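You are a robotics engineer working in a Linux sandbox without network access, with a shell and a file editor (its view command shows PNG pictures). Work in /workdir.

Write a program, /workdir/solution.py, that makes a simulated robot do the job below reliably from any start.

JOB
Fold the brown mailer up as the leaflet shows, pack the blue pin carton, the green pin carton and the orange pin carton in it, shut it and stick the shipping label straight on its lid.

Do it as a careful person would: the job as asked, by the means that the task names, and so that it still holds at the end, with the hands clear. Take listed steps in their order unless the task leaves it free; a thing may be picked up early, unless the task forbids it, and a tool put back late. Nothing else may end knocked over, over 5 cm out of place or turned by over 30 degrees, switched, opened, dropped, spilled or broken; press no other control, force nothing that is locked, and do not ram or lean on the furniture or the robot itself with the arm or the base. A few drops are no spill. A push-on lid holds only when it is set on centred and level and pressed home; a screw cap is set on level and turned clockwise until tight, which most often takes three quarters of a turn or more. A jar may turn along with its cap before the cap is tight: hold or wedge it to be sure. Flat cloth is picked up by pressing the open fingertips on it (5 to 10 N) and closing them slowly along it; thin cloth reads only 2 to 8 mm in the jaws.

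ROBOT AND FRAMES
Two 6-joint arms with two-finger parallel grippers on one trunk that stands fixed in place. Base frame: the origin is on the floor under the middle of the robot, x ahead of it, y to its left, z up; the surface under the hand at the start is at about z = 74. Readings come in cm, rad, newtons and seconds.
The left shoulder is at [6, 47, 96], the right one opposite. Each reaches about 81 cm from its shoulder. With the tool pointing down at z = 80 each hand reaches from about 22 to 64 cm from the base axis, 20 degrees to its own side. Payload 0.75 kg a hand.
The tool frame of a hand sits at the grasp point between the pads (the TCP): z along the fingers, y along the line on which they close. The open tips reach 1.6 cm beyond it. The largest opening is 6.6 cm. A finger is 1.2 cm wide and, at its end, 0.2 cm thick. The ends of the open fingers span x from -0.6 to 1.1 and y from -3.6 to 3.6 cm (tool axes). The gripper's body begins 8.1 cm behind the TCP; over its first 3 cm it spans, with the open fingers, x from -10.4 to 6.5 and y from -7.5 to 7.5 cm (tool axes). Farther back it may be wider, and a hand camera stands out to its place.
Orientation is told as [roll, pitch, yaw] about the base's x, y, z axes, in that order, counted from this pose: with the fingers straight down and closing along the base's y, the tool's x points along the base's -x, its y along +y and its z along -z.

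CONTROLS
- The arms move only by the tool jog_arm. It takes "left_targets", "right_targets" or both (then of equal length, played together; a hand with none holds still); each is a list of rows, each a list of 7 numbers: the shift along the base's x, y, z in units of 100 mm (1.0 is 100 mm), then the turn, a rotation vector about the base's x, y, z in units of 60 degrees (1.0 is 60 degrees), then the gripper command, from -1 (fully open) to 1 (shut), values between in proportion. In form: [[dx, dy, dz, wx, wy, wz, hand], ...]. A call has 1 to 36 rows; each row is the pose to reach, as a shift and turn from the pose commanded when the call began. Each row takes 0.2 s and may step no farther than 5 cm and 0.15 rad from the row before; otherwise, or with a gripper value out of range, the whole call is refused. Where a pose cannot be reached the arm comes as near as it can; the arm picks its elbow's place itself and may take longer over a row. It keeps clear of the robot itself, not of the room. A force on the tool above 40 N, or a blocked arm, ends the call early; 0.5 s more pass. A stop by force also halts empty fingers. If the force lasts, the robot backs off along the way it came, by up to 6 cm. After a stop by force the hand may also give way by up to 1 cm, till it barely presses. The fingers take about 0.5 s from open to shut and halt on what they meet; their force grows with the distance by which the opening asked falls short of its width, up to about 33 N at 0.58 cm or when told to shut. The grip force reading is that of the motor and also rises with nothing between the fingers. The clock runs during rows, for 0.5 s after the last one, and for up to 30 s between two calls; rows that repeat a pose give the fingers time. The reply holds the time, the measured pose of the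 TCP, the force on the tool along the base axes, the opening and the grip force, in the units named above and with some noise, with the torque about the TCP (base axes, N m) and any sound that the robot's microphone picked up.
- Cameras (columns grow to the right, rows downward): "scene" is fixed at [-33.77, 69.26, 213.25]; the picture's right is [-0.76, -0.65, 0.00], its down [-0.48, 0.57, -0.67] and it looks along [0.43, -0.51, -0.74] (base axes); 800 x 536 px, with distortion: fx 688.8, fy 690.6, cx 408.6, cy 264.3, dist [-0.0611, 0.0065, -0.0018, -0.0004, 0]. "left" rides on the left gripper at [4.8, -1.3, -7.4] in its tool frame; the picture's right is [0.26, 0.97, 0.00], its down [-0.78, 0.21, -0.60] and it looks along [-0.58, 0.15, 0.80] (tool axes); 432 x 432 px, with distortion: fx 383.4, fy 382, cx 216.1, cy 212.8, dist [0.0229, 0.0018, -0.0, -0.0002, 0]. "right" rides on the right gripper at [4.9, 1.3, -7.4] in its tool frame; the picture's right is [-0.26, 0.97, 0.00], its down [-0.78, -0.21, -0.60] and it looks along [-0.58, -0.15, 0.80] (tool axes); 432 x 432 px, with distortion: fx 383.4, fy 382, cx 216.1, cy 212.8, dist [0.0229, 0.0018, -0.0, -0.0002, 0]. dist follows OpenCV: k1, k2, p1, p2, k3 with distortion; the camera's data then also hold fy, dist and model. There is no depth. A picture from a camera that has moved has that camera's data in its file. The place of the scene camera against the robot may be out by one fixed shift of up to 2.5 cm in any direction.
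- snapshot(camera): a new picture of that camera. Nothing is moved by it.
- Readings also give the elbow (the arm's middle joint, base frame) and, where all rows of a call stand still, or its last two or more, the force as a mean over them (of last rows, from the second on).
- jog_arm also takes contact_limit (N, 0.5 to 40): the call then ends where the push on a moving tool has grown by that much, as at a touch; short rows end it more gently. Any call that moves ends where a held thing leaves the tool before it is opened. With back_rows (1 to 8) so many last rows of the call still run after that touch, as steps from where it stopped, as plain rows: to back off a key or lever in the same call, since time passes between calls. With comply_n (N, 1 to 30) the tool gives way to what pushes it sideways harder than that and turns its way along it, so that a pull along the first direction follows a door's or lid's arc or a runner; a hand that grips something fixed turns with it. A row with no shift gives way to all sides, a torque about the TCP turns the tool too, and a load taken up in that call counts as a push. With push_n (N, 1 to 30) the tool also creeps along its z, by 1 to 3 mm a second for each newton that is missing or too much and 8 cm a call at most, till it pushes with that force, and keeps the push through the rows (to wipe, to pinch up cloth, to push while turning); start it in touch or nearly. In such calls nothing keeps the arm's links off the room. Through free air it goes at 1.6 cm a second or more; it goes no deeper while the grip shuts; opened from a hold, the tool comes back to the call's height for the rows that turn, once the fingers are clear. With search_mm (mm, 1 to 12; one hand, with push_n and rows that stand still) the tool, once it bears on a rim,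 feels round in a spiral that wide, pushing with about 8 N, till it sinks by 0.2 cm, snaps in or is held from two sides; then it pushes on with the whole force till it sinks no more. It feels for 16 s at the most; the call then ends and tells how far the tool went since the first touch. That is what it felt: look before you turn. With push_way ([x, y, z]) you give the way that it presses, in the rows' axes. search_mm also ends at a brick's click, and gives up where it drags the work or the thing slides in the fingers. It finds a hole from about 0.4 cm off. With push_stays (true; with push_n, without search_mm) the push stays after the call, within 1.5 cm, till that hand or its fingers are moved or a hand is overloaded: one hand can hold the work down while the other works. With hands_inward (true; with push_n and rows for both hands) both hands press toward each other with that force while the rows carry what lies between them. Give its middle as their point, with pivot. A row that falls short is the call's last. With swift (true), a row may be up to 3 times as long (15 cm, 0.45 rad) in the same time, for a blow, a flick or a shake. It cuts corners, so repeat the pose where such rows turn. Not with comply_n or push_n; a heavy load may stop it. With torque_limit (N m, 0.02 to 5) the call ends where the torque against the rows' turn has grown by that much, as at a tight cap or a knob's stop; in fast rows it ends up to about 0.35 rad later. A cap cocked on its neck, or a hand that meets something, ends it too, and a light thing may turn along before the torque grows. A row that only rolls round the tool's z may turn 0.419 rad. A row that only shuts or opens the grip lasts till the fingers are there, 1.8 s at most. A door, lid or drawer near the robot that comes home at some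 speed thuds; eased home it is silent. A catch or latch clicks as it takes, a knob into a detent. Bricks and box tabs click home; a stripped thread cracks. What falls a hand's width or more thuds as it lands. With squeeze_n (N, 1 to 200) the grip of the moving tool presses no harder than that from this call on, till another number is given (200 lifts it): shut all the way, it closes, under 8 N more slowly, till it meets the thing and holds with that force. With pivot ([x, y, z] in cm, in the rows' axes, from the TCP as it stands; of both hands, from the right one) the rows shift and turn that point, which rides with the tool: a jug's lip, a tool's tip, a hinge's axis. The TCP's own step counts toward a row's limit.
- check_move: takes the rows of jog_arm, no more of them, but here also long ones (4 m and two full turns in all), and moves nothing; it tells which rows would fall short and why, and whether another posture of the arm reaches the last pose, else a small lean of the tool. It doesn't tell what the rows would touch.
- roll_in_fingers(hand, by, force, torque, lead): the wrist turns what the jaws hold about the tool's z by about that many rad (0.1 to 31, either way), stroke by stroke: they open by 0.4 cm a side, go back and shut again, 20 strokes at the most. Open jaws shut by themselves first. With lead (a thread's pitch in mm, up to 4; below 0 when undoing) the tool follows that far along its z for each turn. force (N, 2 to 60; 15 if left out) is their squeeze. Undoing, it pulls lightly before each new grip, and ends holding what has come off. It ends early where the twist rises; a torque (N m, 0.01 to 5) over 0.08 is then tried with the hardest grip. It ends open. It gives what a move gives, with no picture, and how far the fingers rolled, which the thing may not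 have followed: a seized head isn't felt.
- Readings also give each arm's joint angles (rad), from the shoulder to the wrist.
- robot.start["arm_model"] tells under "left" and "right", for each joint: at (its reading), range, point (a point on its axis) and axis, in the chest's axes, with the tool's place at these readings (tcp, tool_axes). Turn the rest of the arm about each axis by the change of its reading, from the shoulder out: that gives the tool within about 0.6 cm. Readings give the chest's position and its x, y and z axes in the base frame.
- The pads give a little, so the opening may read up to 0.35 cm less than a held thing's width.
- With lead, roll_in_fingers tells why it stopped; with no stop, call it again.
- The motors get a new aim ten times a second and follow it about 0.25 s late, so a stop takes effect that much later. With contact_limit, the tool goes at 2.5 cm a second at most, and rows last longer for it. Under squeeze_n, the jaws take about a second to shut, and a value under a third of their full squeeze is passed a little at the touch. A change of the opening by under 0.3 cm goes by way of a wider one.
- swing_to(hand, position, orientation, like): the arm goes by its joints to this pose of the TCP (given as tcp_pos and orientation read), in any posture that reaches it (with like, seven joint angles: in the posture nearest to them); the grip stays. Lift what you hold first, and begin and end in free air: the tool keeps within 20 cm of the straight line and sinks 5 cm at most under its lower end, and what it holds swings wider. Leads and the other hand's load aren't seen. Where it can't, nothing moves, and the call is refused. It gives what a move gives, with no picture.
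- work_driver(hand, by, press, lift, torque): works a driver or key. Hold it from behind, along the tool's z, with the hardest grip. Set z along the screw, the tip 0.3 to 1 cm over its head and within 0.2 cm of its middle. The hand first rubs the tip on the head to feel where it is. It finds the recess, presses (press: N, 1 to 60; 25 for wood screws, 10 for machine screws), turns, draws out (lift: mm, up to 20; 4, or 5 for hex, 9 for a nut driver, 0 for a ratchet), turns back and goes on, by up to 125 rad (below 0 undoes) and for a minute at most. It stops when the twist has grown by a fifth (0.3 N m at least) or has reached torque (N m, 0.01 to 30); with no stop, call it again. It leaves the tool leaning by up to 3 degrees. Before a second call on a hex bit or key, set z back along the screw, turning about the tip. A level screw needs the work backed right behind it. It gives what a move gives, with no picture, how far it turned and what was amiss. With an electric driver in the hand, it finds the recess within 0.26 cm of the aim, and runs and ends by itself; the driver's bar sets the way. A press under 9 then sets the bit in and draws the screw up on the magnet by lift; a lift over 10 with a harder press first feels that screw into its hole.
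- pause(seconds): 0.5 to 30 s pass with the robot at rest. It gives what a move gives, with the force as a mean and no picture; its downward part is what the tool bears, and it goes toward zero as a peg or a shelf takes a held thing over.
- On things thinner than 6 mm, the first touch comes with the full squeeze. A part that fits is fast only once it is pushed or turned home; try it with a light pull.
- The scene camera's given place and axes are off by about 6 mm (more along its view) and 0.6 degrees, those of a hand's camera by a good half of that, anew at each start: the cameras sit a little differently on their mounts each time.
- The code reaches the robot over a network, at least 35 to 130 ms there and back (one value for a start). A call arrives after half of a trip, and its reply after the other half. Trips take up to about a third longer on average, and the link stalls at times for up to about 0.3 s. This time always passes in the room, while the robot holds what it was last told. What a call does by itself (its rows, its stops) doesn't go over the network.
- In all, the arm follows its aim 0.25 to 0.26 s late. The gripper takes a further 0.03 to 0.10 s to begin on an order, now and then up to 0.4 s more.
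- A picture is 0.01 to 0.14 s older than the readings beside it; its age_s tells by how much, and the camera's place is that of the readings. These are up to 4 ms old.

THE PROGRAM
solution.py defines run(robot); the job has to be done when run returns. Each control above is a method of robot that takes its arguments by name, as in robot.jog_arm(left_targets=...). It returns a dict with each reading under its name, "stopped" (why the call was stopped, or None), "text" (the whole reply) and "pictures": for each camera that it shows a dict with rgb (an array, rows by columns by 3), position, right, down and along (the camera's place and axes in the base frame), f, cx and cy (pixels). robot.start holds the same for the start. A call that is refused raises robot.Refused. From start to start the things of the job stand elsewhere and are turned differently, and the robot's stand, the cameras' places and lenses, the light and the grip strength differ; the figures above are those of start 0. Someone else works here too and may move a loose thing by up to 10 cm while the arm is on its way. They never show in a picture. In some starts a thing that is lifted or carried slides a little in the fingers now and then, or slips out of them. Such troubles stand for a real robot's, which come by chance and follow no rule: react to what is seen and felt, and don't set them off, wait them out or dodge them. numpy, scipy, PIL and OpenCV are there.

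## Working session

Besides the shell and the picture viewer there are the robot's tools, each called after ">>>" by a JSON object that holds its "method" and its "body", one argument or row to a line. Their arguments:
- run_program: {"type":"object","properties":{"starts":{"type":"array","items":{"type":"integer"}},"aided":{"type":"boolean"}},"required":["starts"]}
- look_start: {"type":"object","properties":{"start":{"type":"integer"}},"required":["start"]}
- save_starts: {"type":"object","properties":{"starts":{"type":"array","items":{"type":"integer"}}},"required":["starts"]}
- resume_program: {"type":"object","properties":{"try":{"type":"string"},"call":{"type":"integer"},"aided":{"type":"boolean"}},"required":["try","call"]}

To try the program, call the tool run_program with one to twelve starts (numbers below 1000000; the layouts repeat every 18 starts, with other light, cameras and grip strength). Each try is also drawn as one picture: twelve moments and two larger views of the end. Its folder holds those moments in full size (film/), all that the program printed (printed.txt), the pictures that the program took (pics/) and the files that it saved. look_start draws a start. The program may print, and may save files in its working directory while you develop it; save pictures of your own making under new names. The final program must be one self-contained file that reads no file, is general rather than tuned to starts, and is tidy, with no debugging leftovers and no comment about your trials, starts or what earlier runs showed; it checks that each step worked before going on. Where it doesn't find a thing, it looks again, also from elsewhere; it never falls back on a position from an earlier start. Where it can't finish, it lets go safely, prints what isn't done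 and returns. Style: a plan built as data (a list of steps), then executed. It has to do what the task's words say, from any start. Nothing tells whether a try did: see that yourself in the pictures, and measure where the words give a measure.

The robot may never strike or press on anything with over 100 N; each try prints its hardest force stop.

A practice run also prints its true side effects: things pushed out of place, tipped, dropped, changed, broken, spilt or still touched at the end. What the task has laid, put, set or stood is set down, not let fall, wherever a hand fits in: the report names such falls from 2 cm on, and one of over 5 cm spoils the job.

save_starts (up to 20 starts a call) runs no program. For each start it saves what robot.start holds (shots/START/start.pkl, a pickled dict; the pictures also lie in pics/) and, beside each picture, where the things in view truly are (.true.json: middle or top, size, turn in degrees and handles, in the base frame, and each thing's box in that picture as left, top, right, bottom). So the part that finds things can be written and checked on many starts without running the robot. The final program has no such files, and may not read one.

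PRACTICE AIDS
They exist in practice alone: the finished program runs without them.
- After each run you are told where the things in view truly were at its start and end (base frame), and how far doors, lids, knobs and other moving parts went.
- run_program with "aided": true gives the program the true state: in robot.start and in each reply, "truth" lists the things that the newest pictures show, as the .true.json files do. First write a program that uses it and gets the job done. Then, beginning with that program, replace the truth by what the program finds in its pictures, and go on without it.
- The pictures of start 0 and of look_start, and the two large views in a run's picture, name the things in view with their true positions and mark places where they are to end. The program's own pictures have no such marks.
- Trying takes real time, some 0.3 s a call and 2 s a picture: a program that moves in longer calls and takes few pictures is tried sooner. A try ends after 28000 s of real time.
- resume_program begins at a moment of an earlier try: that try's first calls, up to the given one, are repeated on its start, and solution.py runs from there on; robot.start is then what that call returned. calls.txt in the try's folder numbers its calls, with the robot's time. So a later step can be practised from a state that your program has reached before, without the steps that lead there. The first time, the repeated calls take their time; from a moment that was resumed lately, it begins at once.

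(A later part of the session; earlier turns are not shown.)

View /workdir/pics/a.png

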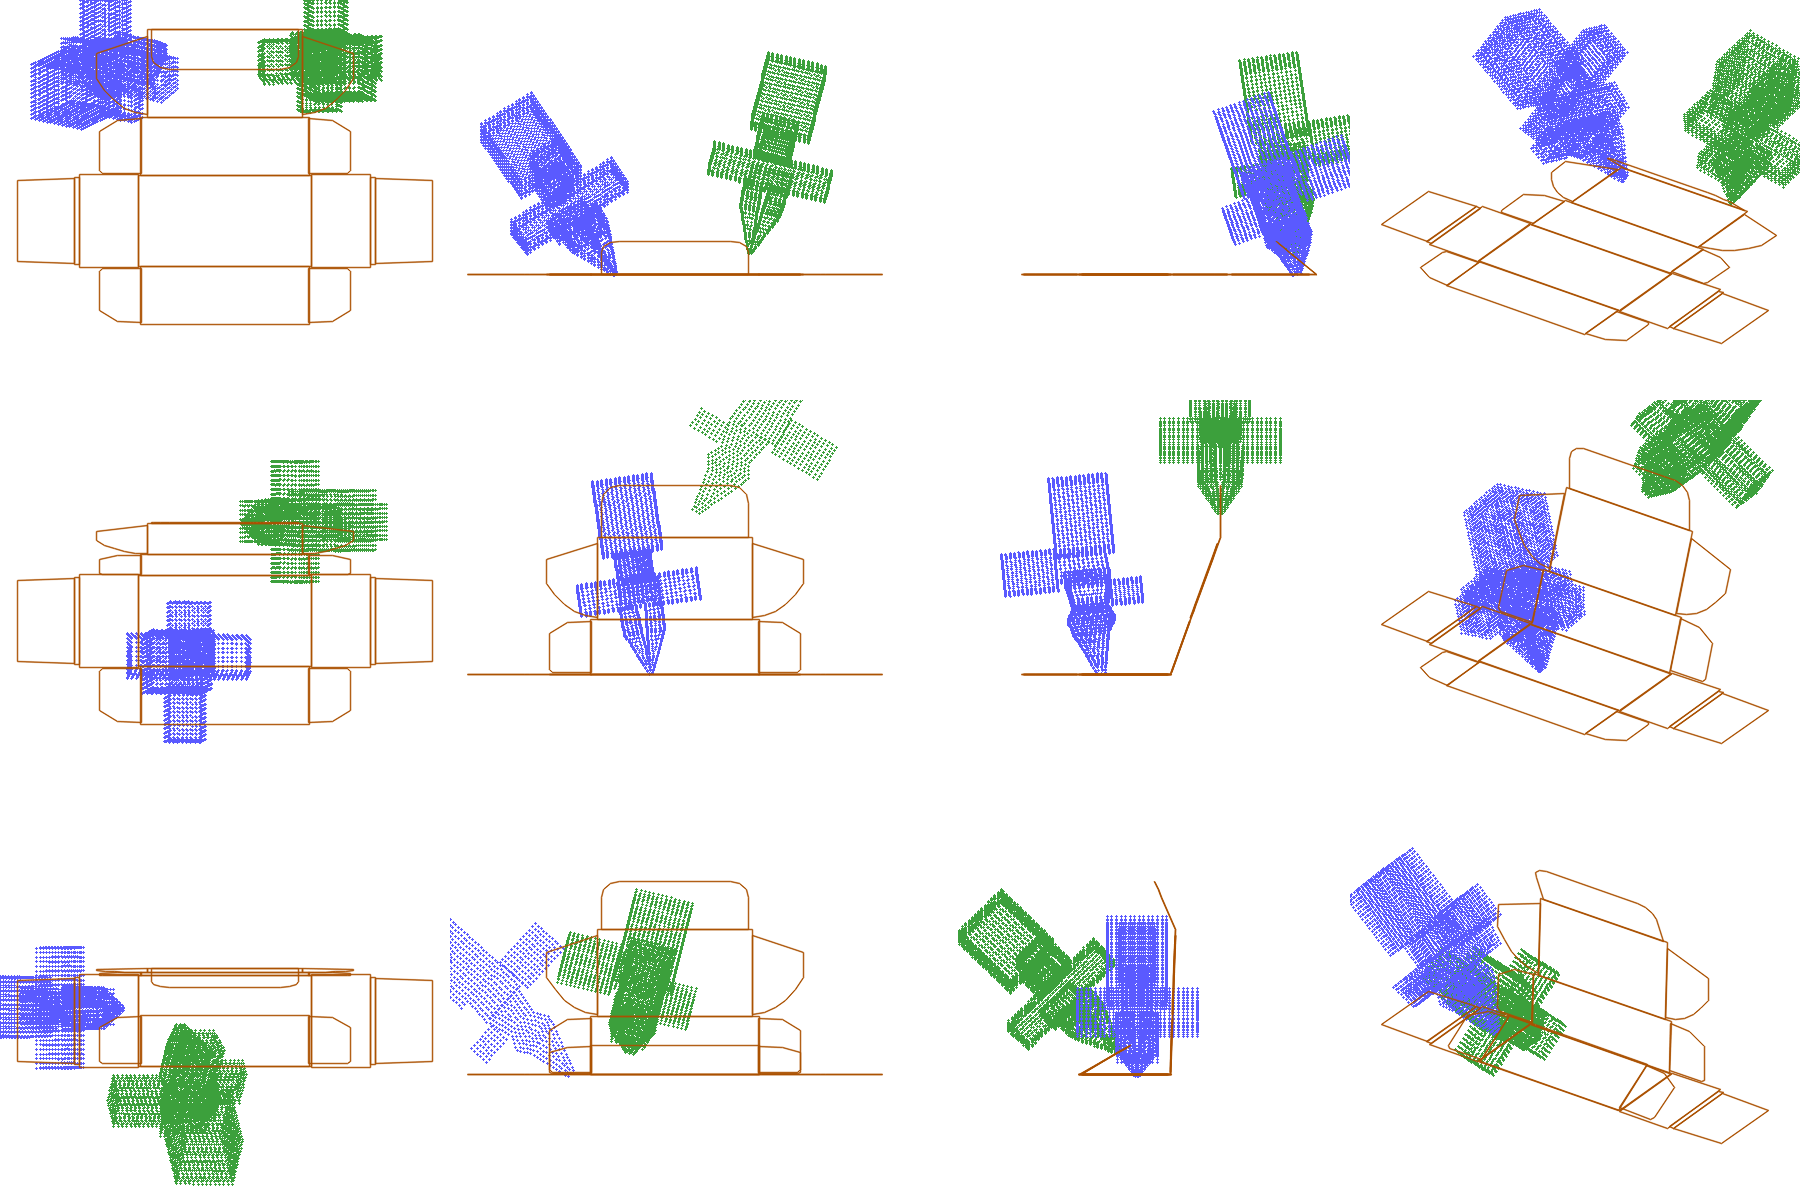

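```bash
cd /workdir/dev; ls -la; cat kin.py; cat core2.py
```

```text
total 120
drwxr-xr-x 2 agent agent 4096 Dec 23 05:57 .
drwxr-xr-x 7 agent agent 4096 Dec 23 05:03 ..
-rw-r--r-- 1 agent agent  972 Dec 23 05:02 cam0.py
-rw-r--r-- 1 agent agent  235 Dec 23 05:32 chk.py
-rw-r--r-- 1 agent agent 4248 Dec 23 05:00 core0.py
-rw-r--r-- 1 agent agent 6517 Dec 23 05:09 core1.py
-rw-r--r-- 1 agent agent 7267 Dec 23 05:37 core2.py
-rw-r--r-- 1 agent agent 3402 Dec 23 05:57 dz.py
-rw-r--r-- 1 agent agent 1947 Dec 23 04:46 e1.py
-rw-r--r-- 1 agent agent  483 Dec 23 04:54 e2.py
-rw-r--r-- 1 agent agent  886 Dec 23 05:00 e3.py
-rw-r--r-- 1 agent agent 1847 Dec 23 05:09 e4.py
-rw-r--r-- 1 agent agent 1979 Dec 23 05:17 e5.py
-rw-r--r-- 1 agent agent 1131 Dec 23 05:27 e6.py
-rw-r--r-- 1 agent agent  673 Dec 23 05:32 e7.py
-rw-r--r-- 1 agent agent 1212 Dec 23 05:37 e8.py
-rw-r--r-- 1 agent agent 1151 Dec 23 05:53 grid.py
-rw-r--r-- 1 agent agent 2352 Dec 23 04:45 kin.py
-rw-r--r-- 1 agent agent 1434 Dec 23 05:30 kp.py
-rw-r--r-- 1 agent agent 1771 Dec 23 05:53 lay.py
-rw-r--r-- 1 agent agent  405 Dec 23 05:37 mk.py
-rw-r--r-- 1 agent agent 2071 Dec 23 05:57 model.py
-rw-r--r-- 1 agent agent 3563 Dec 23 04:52 outline.py
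-rw-r--r-- 1 agent agent 1793 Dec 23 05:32 p1.py
-rw-r--r-- 1 agent agent 1202 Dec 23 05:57 s1.py
-rw-r--r-- 1 agent agent 1902 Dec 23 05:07 sag.py
-rw-r--r-- 1 agent agent  906 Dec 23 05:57 t1.py
import numpy as np
import cv2
from scipy.spatial.transform import Rotation as Rot

HANDS = ('left', 'right')
SIDE = {'left': 1.0, 'right': -1.0}
DOWN = np.diag([-1.0, 1.0, -1.0])
LINK_TO_TOOL = np.array([[0.0, 0, 1], [0, 1, 0], [-1, 0, 0]])
Q_LOW = np.array([-3.054, -1.815, 0.035, -3.054, -1.832, -3.054])
Q_HIGH = np.array([3.054, 1.221, 3.106, 3.054, 2.199, 3.054])
UPPER, BEND, FORE, WRIST = np.hypot(6, 30), np.arctan2(6, 30), 30.0, 19.97


def rx(a):
    c, s = np.cos(a), np.sin(a)
    return np.array([[1, 0, 0], [0, c, -s], [0, s, c]])


def ry(a):
    c, s = np.cos(a), np.sin(a)
    return np.array([[c, 0, s], [0, 1, 0], [-s, 0, c]])


def rz(a):
    c, s = np.cos(a), np.sin(a)
    return np.array([[c, -s, 0], [s, c, 0], [0, 0, 1]])


def turn(w):
    return cv2.Rodrigues(np.asarray(w, float))[0]


def rotvec(R):
    return Rot.from_matrix(R).as_rotvec()


def unit(v):
    v = np.asarray(v, float)
    return v / np.linalg.norm(v)


def pose(p, R=np.eye(3)):
    T = np.eye(4)
    T[:3, :3], T[:3, 3] = R, p
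    return T


def inv(T):
    return pose(-T[:3, :3].T @ T[:3, 3], T[:3, :3].T)


def apply(T, pts):
    return np.asarray(pts, float) @ T[:3, :3].T + T[:3, 3]


def from_rpy(o):
    return rz(o[2]) @ ry(o[1]) @ rx(o[0]) @ DOWN


def forward(hand, q, links=False):
    s = -SIDE[hand]
    shoulder = np.array([6.0, -47.0 * s, 96.0])
    A = rz(s * q[0])
    elbow = shoulder + A @ ry(q[1] + BEND) @ [0, 0, UPPER]
    B = A @ ry(q[1] + q[2] - np.pi / 2)
    wrist = elbow + B[:, 0] * FORE
    R = B @ rx(s * q[3]) @ ry(q[4]) @ rx(s * q[5]) @ LINK_TO_TOOL
    T = pose(wrist + R[:, 2] * WRIST, R)
    return (T, shoulder, elbow, wrist) if links else T


def inverse(hand, T):
    s = -SIDE[hand]
    d = T[:3, 3] - T[:3, 2] * WRIST - [6.0, -47.0 * s, 96.0]
    az, r, n = np.arctan2(d[1], d[0]), np.hypot(d[0], d[1]), np.linalg.norm(d)
    c = (UPPER ** 2 + n * n - FORE ** 2) / (2 * UPPER * n)
    if abs(c) > 1:
        return None
    up = np.arctan2(r, d[2]) - np.arccos(c)
    fore = np.arctan2(UPPER * np.cos(up) - d[2], r - UPPER * np.sin(up))
    W = (rz(az) @ ry(fore)).T @ T[:3, :3] @ LINK_TO_TOOL.T
    return np.array([s * az, up - BEND, fore + np.pi / 2 - up + BEND,
                     s * np.arctan2(W[1, 0], -W[2, 0]), np.arccos(np.clip(W[0, 0], -1, 1)),
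                     s * np.arctan2(W[0, 1], W[0, 2])])
import pickle, builtins
np.set_printoptions(precision=2,suppress=True,linewidth=200)
_out=open('out.txt','w')
def print(*a,**k): builtins.print(*a,file=_out,flush=True,**k)
KP=np.array([75.,265,227,70,108,15])
DEAD=np.radians([0.3,0.55,0.4,0.17,0.1,0.33])
OFF={'right':np.radians([-1.2,0.5,-1.0,3.2,-0.7,1.2]),'left':np.radians([0,-0.6,1.2,0,-1.0,-1.0])}
UP=np.array([0,0,1.]); ZERO=np.zeros(3)
def jac(h,q):
    T=forward(h,q); J=np.zeros((6,6))
    for j in range(6):
        d=np.zeros(6);d[j]=1e-5;U=forward(h,q+d); J[:3,j]=(U[:3,3]-T[:3,3])/1e-3; W=U[:3,:3]@T[:3,:3].T; J[3:,j]=np.array([W[2,1],W[0,2],W[1,0]])/1e-5
    return J
def sag(h,q,J):
    T,sh,el,wr=forward(h,q,True); c=T[:3,3]-T[:3,2]*10
    t=np.array([np.cross(c-o,[0,0,7.0])@J[3:,j]/100 for j,o in enumerate([sh,sh,el,wr,wr,wr])])*[1,1,1.4,1.1,0.75,1]
    t[1]+=np.cross(el-sh,[0,0,5.5])@J[3:,1]/100
    return t/[55.,265,250,65,130,15]
def between(A,B,t):
    return pose(A[:3,3]+t*(B[:3,3]-A[:3,3]),turn(t*rotvec(B[:3,:3]@A[:3,:3].T))@A[:3,:3])
def tool(z,y):
    z=unit(z); y=unit(np.asarray(y,float)-z*np.dot(y,z)); return np.c_[np.cross(y,z),y,z]
def W(T=None,F=None,w=None): return (T,F,w)
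class Rig:
    def __init__(s,robot):
        s.robot=robot; s.log=[]; s.read(robot.start)
        s.bias={h:np.zeros(6) for h in HANDS}
        s.aim={h:s.at[h].copy() for h in HANDS}
        s.load={h:np.zeros(3) for h in HANDS}
        s.width={h:min(robot.start[h+'_grip_width'],6.6) for h in HANDS}
        s.cmd={h:pose(forward(h,s.q[h]+sag(h,s.q[h],jac(h,s.q[h])))[:3,3],DOWN) for h in HANDS}
        s.log.append(('start',None,robot.start))
        s.marks={}; s.base=0; s.ctx={}
        if RESUME: s.base,s.bias,s.aim,s.load,s.width,s.cmd,s.ctx=pickle.loads(RESUME[1])
    def mark(s,name):
        s.marks[name]=pickle.dumps((s.base+len(s.log)-1,s.bias,s.aim,s.load,s.width,s.cmd,s.ctx)); pickle.dump(s.marks,open('marks.pkl','wb'))
        print('==',name,'call',s.base+len(s.log)-1,'t',s.last['clock'])
    def pause(s,t):
        r=s.robot.pause(seconds=t); s.read(r); s.log.append(('pause',None,r))
    def read(s,r):
        s.last=r
        s.raw={h:pose(r[h+'_tcp_pos'],from_rpy(r[h+'_orientation'])) for h in HANDS}
        s.q={h:inverse(h,s.raw[h]) for h in HANDS}
        s.at={h:forward(h,s.q[h]+OFF[h]) for h in HANDS}
        s.force={h:np.array(r[h+'_ft_force']) for h in HANDS}
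    def go(s,step=3.0,ang=0.1,hold=0,opts={},**paths):
        paths={h:[(w,None,None) if isinstance(w,np.ndarray) else w for w in (p if isinstance(p,list) else [p])] for h,p in paths.items()}
        n=max(map(len,paths.values())); rows={h:[] for h in HANDS}; prev={h:(s.aim[h],s.load[h],s.width[h]) for h in HANDS}
        for i in range(n):
            nxt={h:tuple(a if b is None else np.asarray(b,float) for a,b in zip(prev[h],paths[h][i] if i<len(paths.get(h,[])) else (None,)*3)) for h in HANDS}
            k=max(int(max(np.linalg.norm(nxt[h][0][:3,3]-prev[h][0][:3,3])/step,np.linalg.norm(rotvec(nxt[h][0][:3,:3]@prev[h][0][:3,:3].T))/ang,np.linalg.norm(nxt[h][1]-prev[h][1])/6)-1e-9)+1 for h in HANDS)
            for h in HANDS:
                a,b=prev[h],nxt[h]
                rows[h]+=[(between(a[0],b[0],t),a[1]+t*(b[1]-a[1]),a[2]+t*(b[2]-a[2])) for t in np.arange(1,k+1)/k]
            prev=nxt
        for h in HANDS:
            rows[h]+=[rows[h][-1]]*hold
            q0=s.q[h]+OFF[h]; out=[]; play=np.zeros(6); F0=s.load[h]
            for T,F,w in rows[h]:
                q=inverse(h,T)
                if q is None or (q<Q_LOW).any() or (q>Q_HIGH).any(): raise Exception(f'unreachable {h} {T[:3,3]} {q}')
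                J=jac(h,q)
                if h in paths: play=np.clip(play+3*(q-q0)+J[:3].T@(F-F0)/KP,-DEAD,DEAD)
                q0,F0=q,F
                out.append((forward(h,q-OFF[h]+play+sag(h,q,J)+s.bias[h]+J[:3].T@F/KP),float(np.clip(1-w/3.3,-1,1))))
            rows[h]=out; s.aim[h],s.load[h],s.width[h]=prev[h]
        for a in range(0,len(rows['left']),36):
            kw={h+'_targets':[[float(x) for x in np.r_[(T[:3,3]-s.cmd[h][:3,3])/10,rotvec(T[:3,:3]@s.cmd[h][:3,:3].T)/np.radians(60),w]] for T,w in rows[h][a:a+36]] for h in rows}
            r=s.robot.jog_arm(**kw,**opts); s.read(r)
            for h in rows: s.cmd[h]=rows[h][a:a+36][-1][0]
            s.log.append(('jog',{h:s.cmd[h].copy() for h in HANDS},r))
            extra=[l for l in r['text'].split('\n') if not l.startswith(('left_','right_','chest','clock','left joints','right joints','stops so'))]
            if extra: print('   !',len(s.log)-1,extra)
            if r['stopped'] or any('out of reach' in k for k in r):
                for h in rows: s.cmd[h]=s.raw[h].copy(); s.aim[h]=s.at[h].copy(); s.load[h]=np.zeros(3)
                return False
        return True
    def settle(s,*hs,n=2,tol=0.12):
        for i in range(n):
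            hs=[h for h in hs if np.linalg.norm(s.at[h][:3,3]-s.aim[h][:3,3])>tol]
            if not hs: break
            for h in hs: s.bias[h]+=0.6*(inverse(h,s.aim[h])-OFF[h]-s.q[h])
            s.go(**{h:s.aim[h] for h in hs})
    def snap(s,c):
        r=s.robot.snapshot(camera=c); s.last=dict(s.last,**r); s.log.append(('snap',{h:s.cmd[h].copy() for h in HANDS},s.last)); return r['pictures'][c]
    def show(s,h,tag=''):
        print(f'[{len(s.log)-1}]',tag,h[0],'err',s.at[h][:3,3]-s.aim[h][:3,3],'F',s.force[h],'w',s.last[h+'_grip_width'],end='')
    def save(s): pickle.dump(s.log,open('log.pkl','wb'))
CAM={'left':pose([4.87,-1.3,-7.36],np.array([[0.256,-0.776,-0.577],[0.967,0.206,0.153],[0,-0.597,0.802]])),
     'right':pose([4.87,1.27,-7.44],np.array([[-0.256,-0.776,-0.577],[0.967,-0.206,-0.153],[0,-0.597,0.802]]))}
for _h in CAM: CAM[_h][:3,:3]=Rot.from_matrix(CAM[_h][:3,:3]).as_matrix()
def look(h,eye,at,down):
    z=unit(np.array(at,float)-eye); y=unit(np.array(down,float)-z*np.dot(down,z))
    return pose(eye,np.c_[np.cross(y,z),y,z])@inv(CAM[h])
TIP=np.array([0.25,0,1.6])
def tip(p,R,off=TIP): return pose(np.asarray(p,float)-R@off,R)
def lifted(T,dz): return pose(T[:3,3]+[0,0,dz],T[:3,:3])
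SHORT={'front wall':'F','back wall':'B','lid':'Lid','tuck flap':'T'}
for _s in('left','right'):
    for _n,_k in(('outer wall','o'),('wall top','t'),('inner wall','i'),('front ear','fe'),('back ear','be'),('lid wing','w')): SHORT[_s+' '+_n]=_s[0].upper()+_k
def truth(g):
    return {t['name']:t for t in g.last.get('truth',[])}
def state(g,tag=''):
    t=truth(g); m=t.get('brown mailer')
    print('  S',tag,m and (m['centre'],m['yaw']+90,m['tilt']),' '.join(f"{k}={t['brown mailer '+n]['now']:.0f}" for n,k in SHORT.items() if 'brown mailer '+n in t and abs(t['brown mailer '+n]['now'])>0.5))
def boxpose(g):
    m=truth(g)['brown mailer']; return pose([m['centre'][0],m['centre'][1],74.0],rz(np.radians(m['yaw']+90)))
def both(f): return {h:f(h,SIDE[h]) for h in HANDS}
def run(robot):
    g=Rig(robot)
    try:
        names=[f.__name__ if not isinstance(f,tuple) else '_'.join([f[0].__name__]+[str(a) for a in f[1:]]) for f in PLAN]
        for n,f in list(zip(names,PLAN))[names.index(RESUME[2]) if RESUME else 0:]:
            g.mark(n); f[0](g,*f[1:]) if isinstance(f,tuple) else f(g)
        g.mark('end')
    except Exception:
        import traceback; print(traceback.format_exc()[-900:])
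    finally: g.save()
```

```bash
cd /workdir/dev; cat mk.py p1.py model.py dz.py s1.py t1.py
```

```text
import sys,pickle,glob
a=sys.argv[1:]; res=None
if '@' in a:
    i=a.index('@'); t,m=a[i+1],a[i+2]; first=a[i+3] if len(a)>i+3 else m; a=a[:i]
    d=glob.glob(f'/workdir/runs/{t}*')[0]; M=pickle.load(open(d+'/marks.pkl','rb')); res=(m,M[m],first)
    print('try',d.split('/')[-1],'call',pickle.loads(M[m])[0])
open('/workdir/solution.py','w').write(f'RESUME={res!r}\n'+''.join(open(f).read() for f in a))
def press(g,h,T,F=18):
    g.go(**{h:lifted(T,6)}); g.go(**{h:lifted(T,0.6)},step=1.5); g.settle(h,n=1,tol=0.3)
    g.go(**{h:W(T,[0,0,-6])},step=0.4); g.go(**{h:W(g.at[h],[0,0,-F])})
def edgelift(g,h,holder,B,hinge,out,L,stages,F=11,lean=0.0,tilt0=10,follow=0.4,flip=1,release=True):
    hinge=np.array(hinge,float); out=np.array(out,float); ax=np.cross(out,UP); Bm=B[:3,:3]
    R=lambda a: turn(-ax*np.radians(tilt0+follow*min(a,90)))@tool(-UP+lean*ax,out*flip)
    off=TIP+[0.6*np.sign(lean)*np.sign(R(0)[2,0]*-np.sign(lean)) if lean else 0,-0.2*flip,0]
    shift=np.zeros(3)
    P=lambda r,z,a=0: B@tip(hinge+shift+out*r+UP*z,R(a),off)
    sh=lambda t:(g.show(h,t),state(g))
    g.go(**{h:P(L+0.9,6)}); g.go(**{h:P(L+0.9,0.6)},step=1.5); g.settle(h,n=1,tol=0.2)
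    g.go(**{h:W(P(L+0.9,0),[0,0,-7])},step=0.4); sh('land')
    here=lambda: (inv(B)@g.at[h]@np.r_[off,1])[:3]-hinge
    shift[2]=here()[2]; o=Bm@out; N=g.load[holder]*[0,0,1]
    g.go(**{h:W(P(L,0),-F*o-5*UP),holder:W(None,N+0.6*F*o)},step=0.3); sh('edge')
    shift+=out*(here()@out-L)
    g.go(**{h:W(P(L,0),-F*o-1.5*UP)}); sh(f'load {shift}')
    shift+=out*((here()-shift)@out-L)
    a0=0
    for a in stages:
        path=[];hp=[]
        for b in np.linspace(a0,a,int(np.ceil((a-a0)/5))+1)[1:]:
            t=np.radians(b); d=out*np.cos(t)+UP*np.sin(t); n=np.cross(ax,d)
            path.append(W(P(L*np.cos(t)+0.1*np.sin(t),0.1+L*np.sin(t)-0.1*np.cos(t),b),Bm@(-F*d+2*n))); hp.append(W(None,N+0.6*F*o*max(np.cos(t),0)))
        g.go(**{h:path,holder:hp},step=1,ang=0.12); a0=a; p=here()-shift; sh(f'{a} est {np.degrees(np.arctan2(p[2],p@out)):.0f} r {np.hypot(p[2],p@out):.2f}')
    if release:
        g.go(**{h:W(P((L+2)*np.cos(t),(L+2)*np.sin(t)+1,a),ZERO)},step=1); sh('off')
        g.go(**{h:P(L,L+6)}); state(g)


def mirrored(half):
    return half + [(u, -v) for u, v in half[::-1]]


def mailer_panels():
    """Name -> (parent, point on the crease, crease axis, outline) in the flat blank: u toward the lid, v to the left."""
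    panels = {
        'base': (None, (0, 0), (0, 1), mirrored([(-5.65, 10.82), (5.65, 10.82)])),
        'front': ('base', (-5.65, 0), (0, 1), mirrored([(-12.95, 10.52), (-5.65, 10.52)])),
        'back': ('base', (5.65, 0), (0, -1), mirrored([(5.65, 10.52), (12.96, 10.52)])),
        'lid': ('back', (12.96, 0), (0, -1), mirrored([(12.96, 9.65), (23.88, 9.65)])),
        'tuck': ('lid', (23.88, 0), (0, -1), mirrored([(23.88, 9.17), (28.2, 9.17), (29.3, 8.88), (30.1, 8.07), (30.4, 6.97)]))}
    ear = [(5.98, 10.49), (5.98, 15.35), (6.35, 15.73), (11.15, 15.73), (12.55, 13.4), (12.75, 10.49)]
    wing = [(13.25, 9.7), (13.5, 11.2), (14.1, 12.6), (15.0, 13.85), (16.3, 15.0), (17.8, 16.05), (20.95, 16.05), (23.1, 9.7)]
    for hand, s in SIDE.items():
        for name, parent, v0, outline in (
                ('front ear', 'front', 10.49, [(-u, v) for u, v in ear[::-1]]), ('back ear', 'back', 10.49, ear), ('wing', 'lid', 9.7, wing),
                ('outer', 'base', 10.82, [(-5.82, 10.82), (-5.82, 18.13), (5.82, 18.13), (5.82, 10.82)]),
                ('top', hand + ' outer', 18.13, [(-5.4, 18.13), (-5.4, 18.82), (5.4, 18.82), (5.4, 18.13)]),
                ('inner', hand + ' top', 18.82, [(-5.37, 18.82), (-5.12, 25.97), (5.12, 25.97), (5.37, 18.82)])):
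            panels[hand + ' ' + name] = (parent, (0, s * v0), (s, 0), [(u, s * v) for u, v in outline][::int(s)])
    return panels


PANELS = mailer_panels()
CARD = 0.3


def panel_frames(folds):
    """For each panel, the motion from the flat blank to its place when the creases stand at these angles (degrees)."""
    frames = {}
    for name, (parent, point, axis, _) in PANELS.items():
        R, p = turn(np.radians(folds.get(name, 0.0)) * np.r_[axis, 0.0]), np.r_[point, CARD / 2]
        frames[name] = frames.get(parent, np.eye(4)) @ pose(p - R @ p, R)
    return frames
import sys; RESUME=None
exec(open('/workdir/dev/kin.py').read()+open('/workdir/dev/model.py').read()+open('/workdir/dev/core2.py').read().replace("open('out.txt','w')","sys.stdout"))
from PIL import Image
def loft(secs,n=7):
    P=[]
    for (z0,*a),(z1,*b) in zip(secs,secs[1:]):
        for t in np.linspace(0,1,int(abs(z1-z0)/0.5)+2):
            x0,x1,y0,y1=np.array(a)+t*(np.array(b)-a); z=z0+t*(z1-z0)
            xs=np.linspace(x0,x1,int((x1-x0)/0.6)+2); ys=np.linspace(y0,y1,int((y1-y0)/0.6)+2)
            P+=[(x,y,z) for x in xs for y in ys if t in(0,1) or x in(x0,x1) or y in(y0,y1)]
    return np.array(P)
FING=loft([(1.6,0,1.05,0,0.2),(-0.5,-0.9,1.4,0.1,1.1),(-3.8,-2.4,2.0,0.35,2.5),(-5.3,-2.9,2.9,0.45,2.6),(-7,-2,2,0.6,2.6)])
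BODY=np.r_[loft([(-7,-2,2,-7.5,7.5),(-10.5,-2.8,2.8,-7.5,7.5)]),loft([(-7.2,2.8,6.6,-2.5,2.5),(-9.7,2.8,6.6,-2.5,2.5)]),loft([(-10.5,-3.8,2.8,-1.8,1.8),(-13.6,-3.8,2.5,-1.8,1.8),(-14,-3.6,3.6,-3.7,3.7),(-23,-3.6,3.6,-3.7,3.7)]),loft([(-9.6,-10.4,-3.8,-2.2,2.2),(-14.3,-10.4,-3.8,-2.2,2.2)])]
def hand(T,w): return apply(T,np.r_[FING+[0,w/2,0],FING*[1,-1,1]-[0,w/2,0],BODY])
PART=np.array(['tip' if z>-0.6 else 'finger' for z in FING[:,2]]*2+['cam' if x>2.81 and z>-10 else 'stub' if x<-3.81 else 'rail' if z>-10.6 else 'wrist' for x,y,z in BODY])
def pdist(Q,poly):
    poly=np.array(poly); d=np.roll(poly,-1,0)-poly; n=np.c_[-d[:,1],d[:,0]]/np.linalg.norm(d,axis=1)[:,None]
    if (n*(poly.mean(0)-poly)).sum()>0: n=-n
    e=np.maximum((Q[:,:2]@n.T-(n*poly).sum(1)).max(1),0)
    return np.hypot(e,np.maximum(np.abs(Q[:,2]-0.15)-0.15,0))
def check(tag,B,folds,lim=0.7,**hands):
    from scipy.spatial import cKDTree
    F=panel_frames(folds); out=[]; PP=[]
    for h,T in hands.items():
        T,w=T if isinstance(T,tuple) else (T,0)
        q=inverse(h,T); d=np.linalg.norm(T[:3,3]-T[:3,2]*WRIST-[6,47*SIDE[h],96])
        o=f'{h[0]} d={d:.0f}'
        if q is None: o+=' UNREACH'
        else:
            o+=f' q3={np.degrees(q[3]):.0f} q4={np.degrees(q[4]):.0f} q5={np.degrees(q[5]):.0f}'
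            if (q<Q_LOW+0.05).any() or (q>Q_HIGH-0.05).any(): o+=' LIMIT'
        P=hand(T,w); PP.append(P); m=PART!='tip'
        def rep(n,D):
            i=np.argmin(np.where(m,D,99)); return f' [{n}:{PART[i]} {D[i]:.1f}]' if D[i]<lim else ''
        o+=rep('table',P[:,2]-74)+rep('plate',np.hypot(np.maximum(P[:,0]-19,0),np.maximum(P[:,2]-83,0))-0.5)
        for n,M in F.items(): o+=rep(n,pdist(apply(inv(B@M),P),PANELS[n][3]))
        out.append(o)
    if len(PP)==2: out.append(f'gap {cKDTree(PP[0]).query(PP[1])[0].min():.1f}')
    print(tag,' | '.join(out))
def draw(B,folds,**hands):
    F=panel_frames(folds); ims=[]
    for az,el in ((180,89),(180,0),(-90,0),(215,30)):
        R=(rz(np.radians(az))@ry(-np.radians(el))); V=np.array([R[:,1],-R[:,2],R[:,0]]); im=np.full((400,450,3),255,np.uint8)
        pr=lambda P:((P-B[:3,3]-[0,0,7])@V.T*[8,8,1]+[225,220,0])
        for h,T in hands.items():
            T,w=T if isinstance(T,tuple) else (T,0)
            for x,y,z in pr(hand(T,w)): cv2.circle(im,(int(x),int(y)),1,(90,90,255) if h=='left' else (60,160,60),-1)
        for n,M in F.items(): cv2.polylines(im,[pr(apply(B@M,np.c_[PANELS[n][3],[0.15]*len(PANELS[n][3])]))[:,:2].astype(np.int32)],True,(170,80,0),1,cv2.LINE_AA)
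        ims.append(im)
    return np.hstack(ims)
def save(ims): Image.fromarray(np.vstack(ims)).save('/workdir/pics/a.png')
TIPC=np.array([0.5,0,1.6])
def aimed(B,p,z,y,off=TIPC): return B@tip(p,tool(z,y),off)
def sph(az,el):
    """Pointing direction of a tool whose wrist lies at this azimuth (from +u toward +v) and elevation."""
    az,el=np.radians(az),np.radians(el); return -np.array([np.cos(az)*np.cos(el),np.sin(az)*np.cos(el),np.sin(el)])
def cs(a): return np.cos(np.radians(a)),np.sin(np.radians(a))
def tuck_side(B,s,a,r=4.3,dv=0,dz=0):
    c,n=cs(a); return aimed(B,[23.88+r*c,s*(9.17+dv),0.1+r*n+dz],[0.15,-s*0.25,-1],[0,1,0],np.array([1.0,-s*0.2,1.6]))
def lid_holder(B,s): return aimed(B,[21.5,s*7.5,0.3],[0.35,-s*0.7,-1],[0,1,0])
def tuck_grip(B,s,th,psi,d=3.8,v=3):
    c,n=cs(th); c2,n2=cs(psi); e=np.array([c2,0,n2])
    return aimed(B,np.array([5.65+18.23*c,s*v,0.15+18.23*n])+d*e,-e+[0,-s*0.6,0],-s*np.array([n2,0,-c2]),np.array([0.5,0,1.0]))
def base_holder(B,s,u=-1.5,v=5.5): return aimed(B,[u,s*v,0.3],[0.1,-s*0.15,-1],[0,-1,0])
def flap_holder(B,s): return aimed(B,[1.5,s*13,0.3],[0,-s*1.1,-1],[s,0,0])
def front_push(B,s,a,r,v=-6,dz=0):
    c,n=cs(a); t=10+0.4*min(a,90)
    return aimed(B,[-5.65-r*c-0.1*n,s*v,0.1+r*n-0.1*c+dz],[np.tan(np.radians(t)),-s*0.25,-1],[s,0,0],np.array([0.1,0.2*s,1.6]))
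from dz import *
exec(open('s1.py').read())
B=pose([30,0,74]); ims=[]
for a in (0,60,140): check(f'tuck {a}',B,{'tuck':a},right=tuck_side(B,-1,a),left=lid_holder(B,1))
ims.append(draw(B,{'tuck':a},right=tuck_side(B,-1,a),left=lid_holder(B,1)))
for th,psi in ((0,88),(40,90),(70,90)): check(f'lid {th}',B,{'back':th,'tuck':psi-th},right=(tuck_grip(B,-1,th,psi),0.3),left=base_holder(B,1,-3,3))
ims.append(draw(B,{'back':th,'tuck':psi-th},right=(tuck_grip(B,-1,th,psi),0.3),left=base_holder(B,1,-3,3)))
for th,x in ((100,30),(120,32),(150,41),(88,41)): B=pose([x,0,74]); check(f'lid {th}',B,{'back':th},right=(tuck_grip(B,-1,th,th),0.3))
for a,r in ((0,7.3),(40,7.3),(80,7.3),(110,6),(150,6)): check(f'front {a}',B,{'back':88,'front':a,'tuck':25},right=front_push(B,-1,a,r),left=flap_holder(B,1))
ims.append(draw(B,{'back':88,'front':a,'tuck':25},right=front_push(B,-1,a,r),left=flap_holder(B,1)))
save(ims)
```

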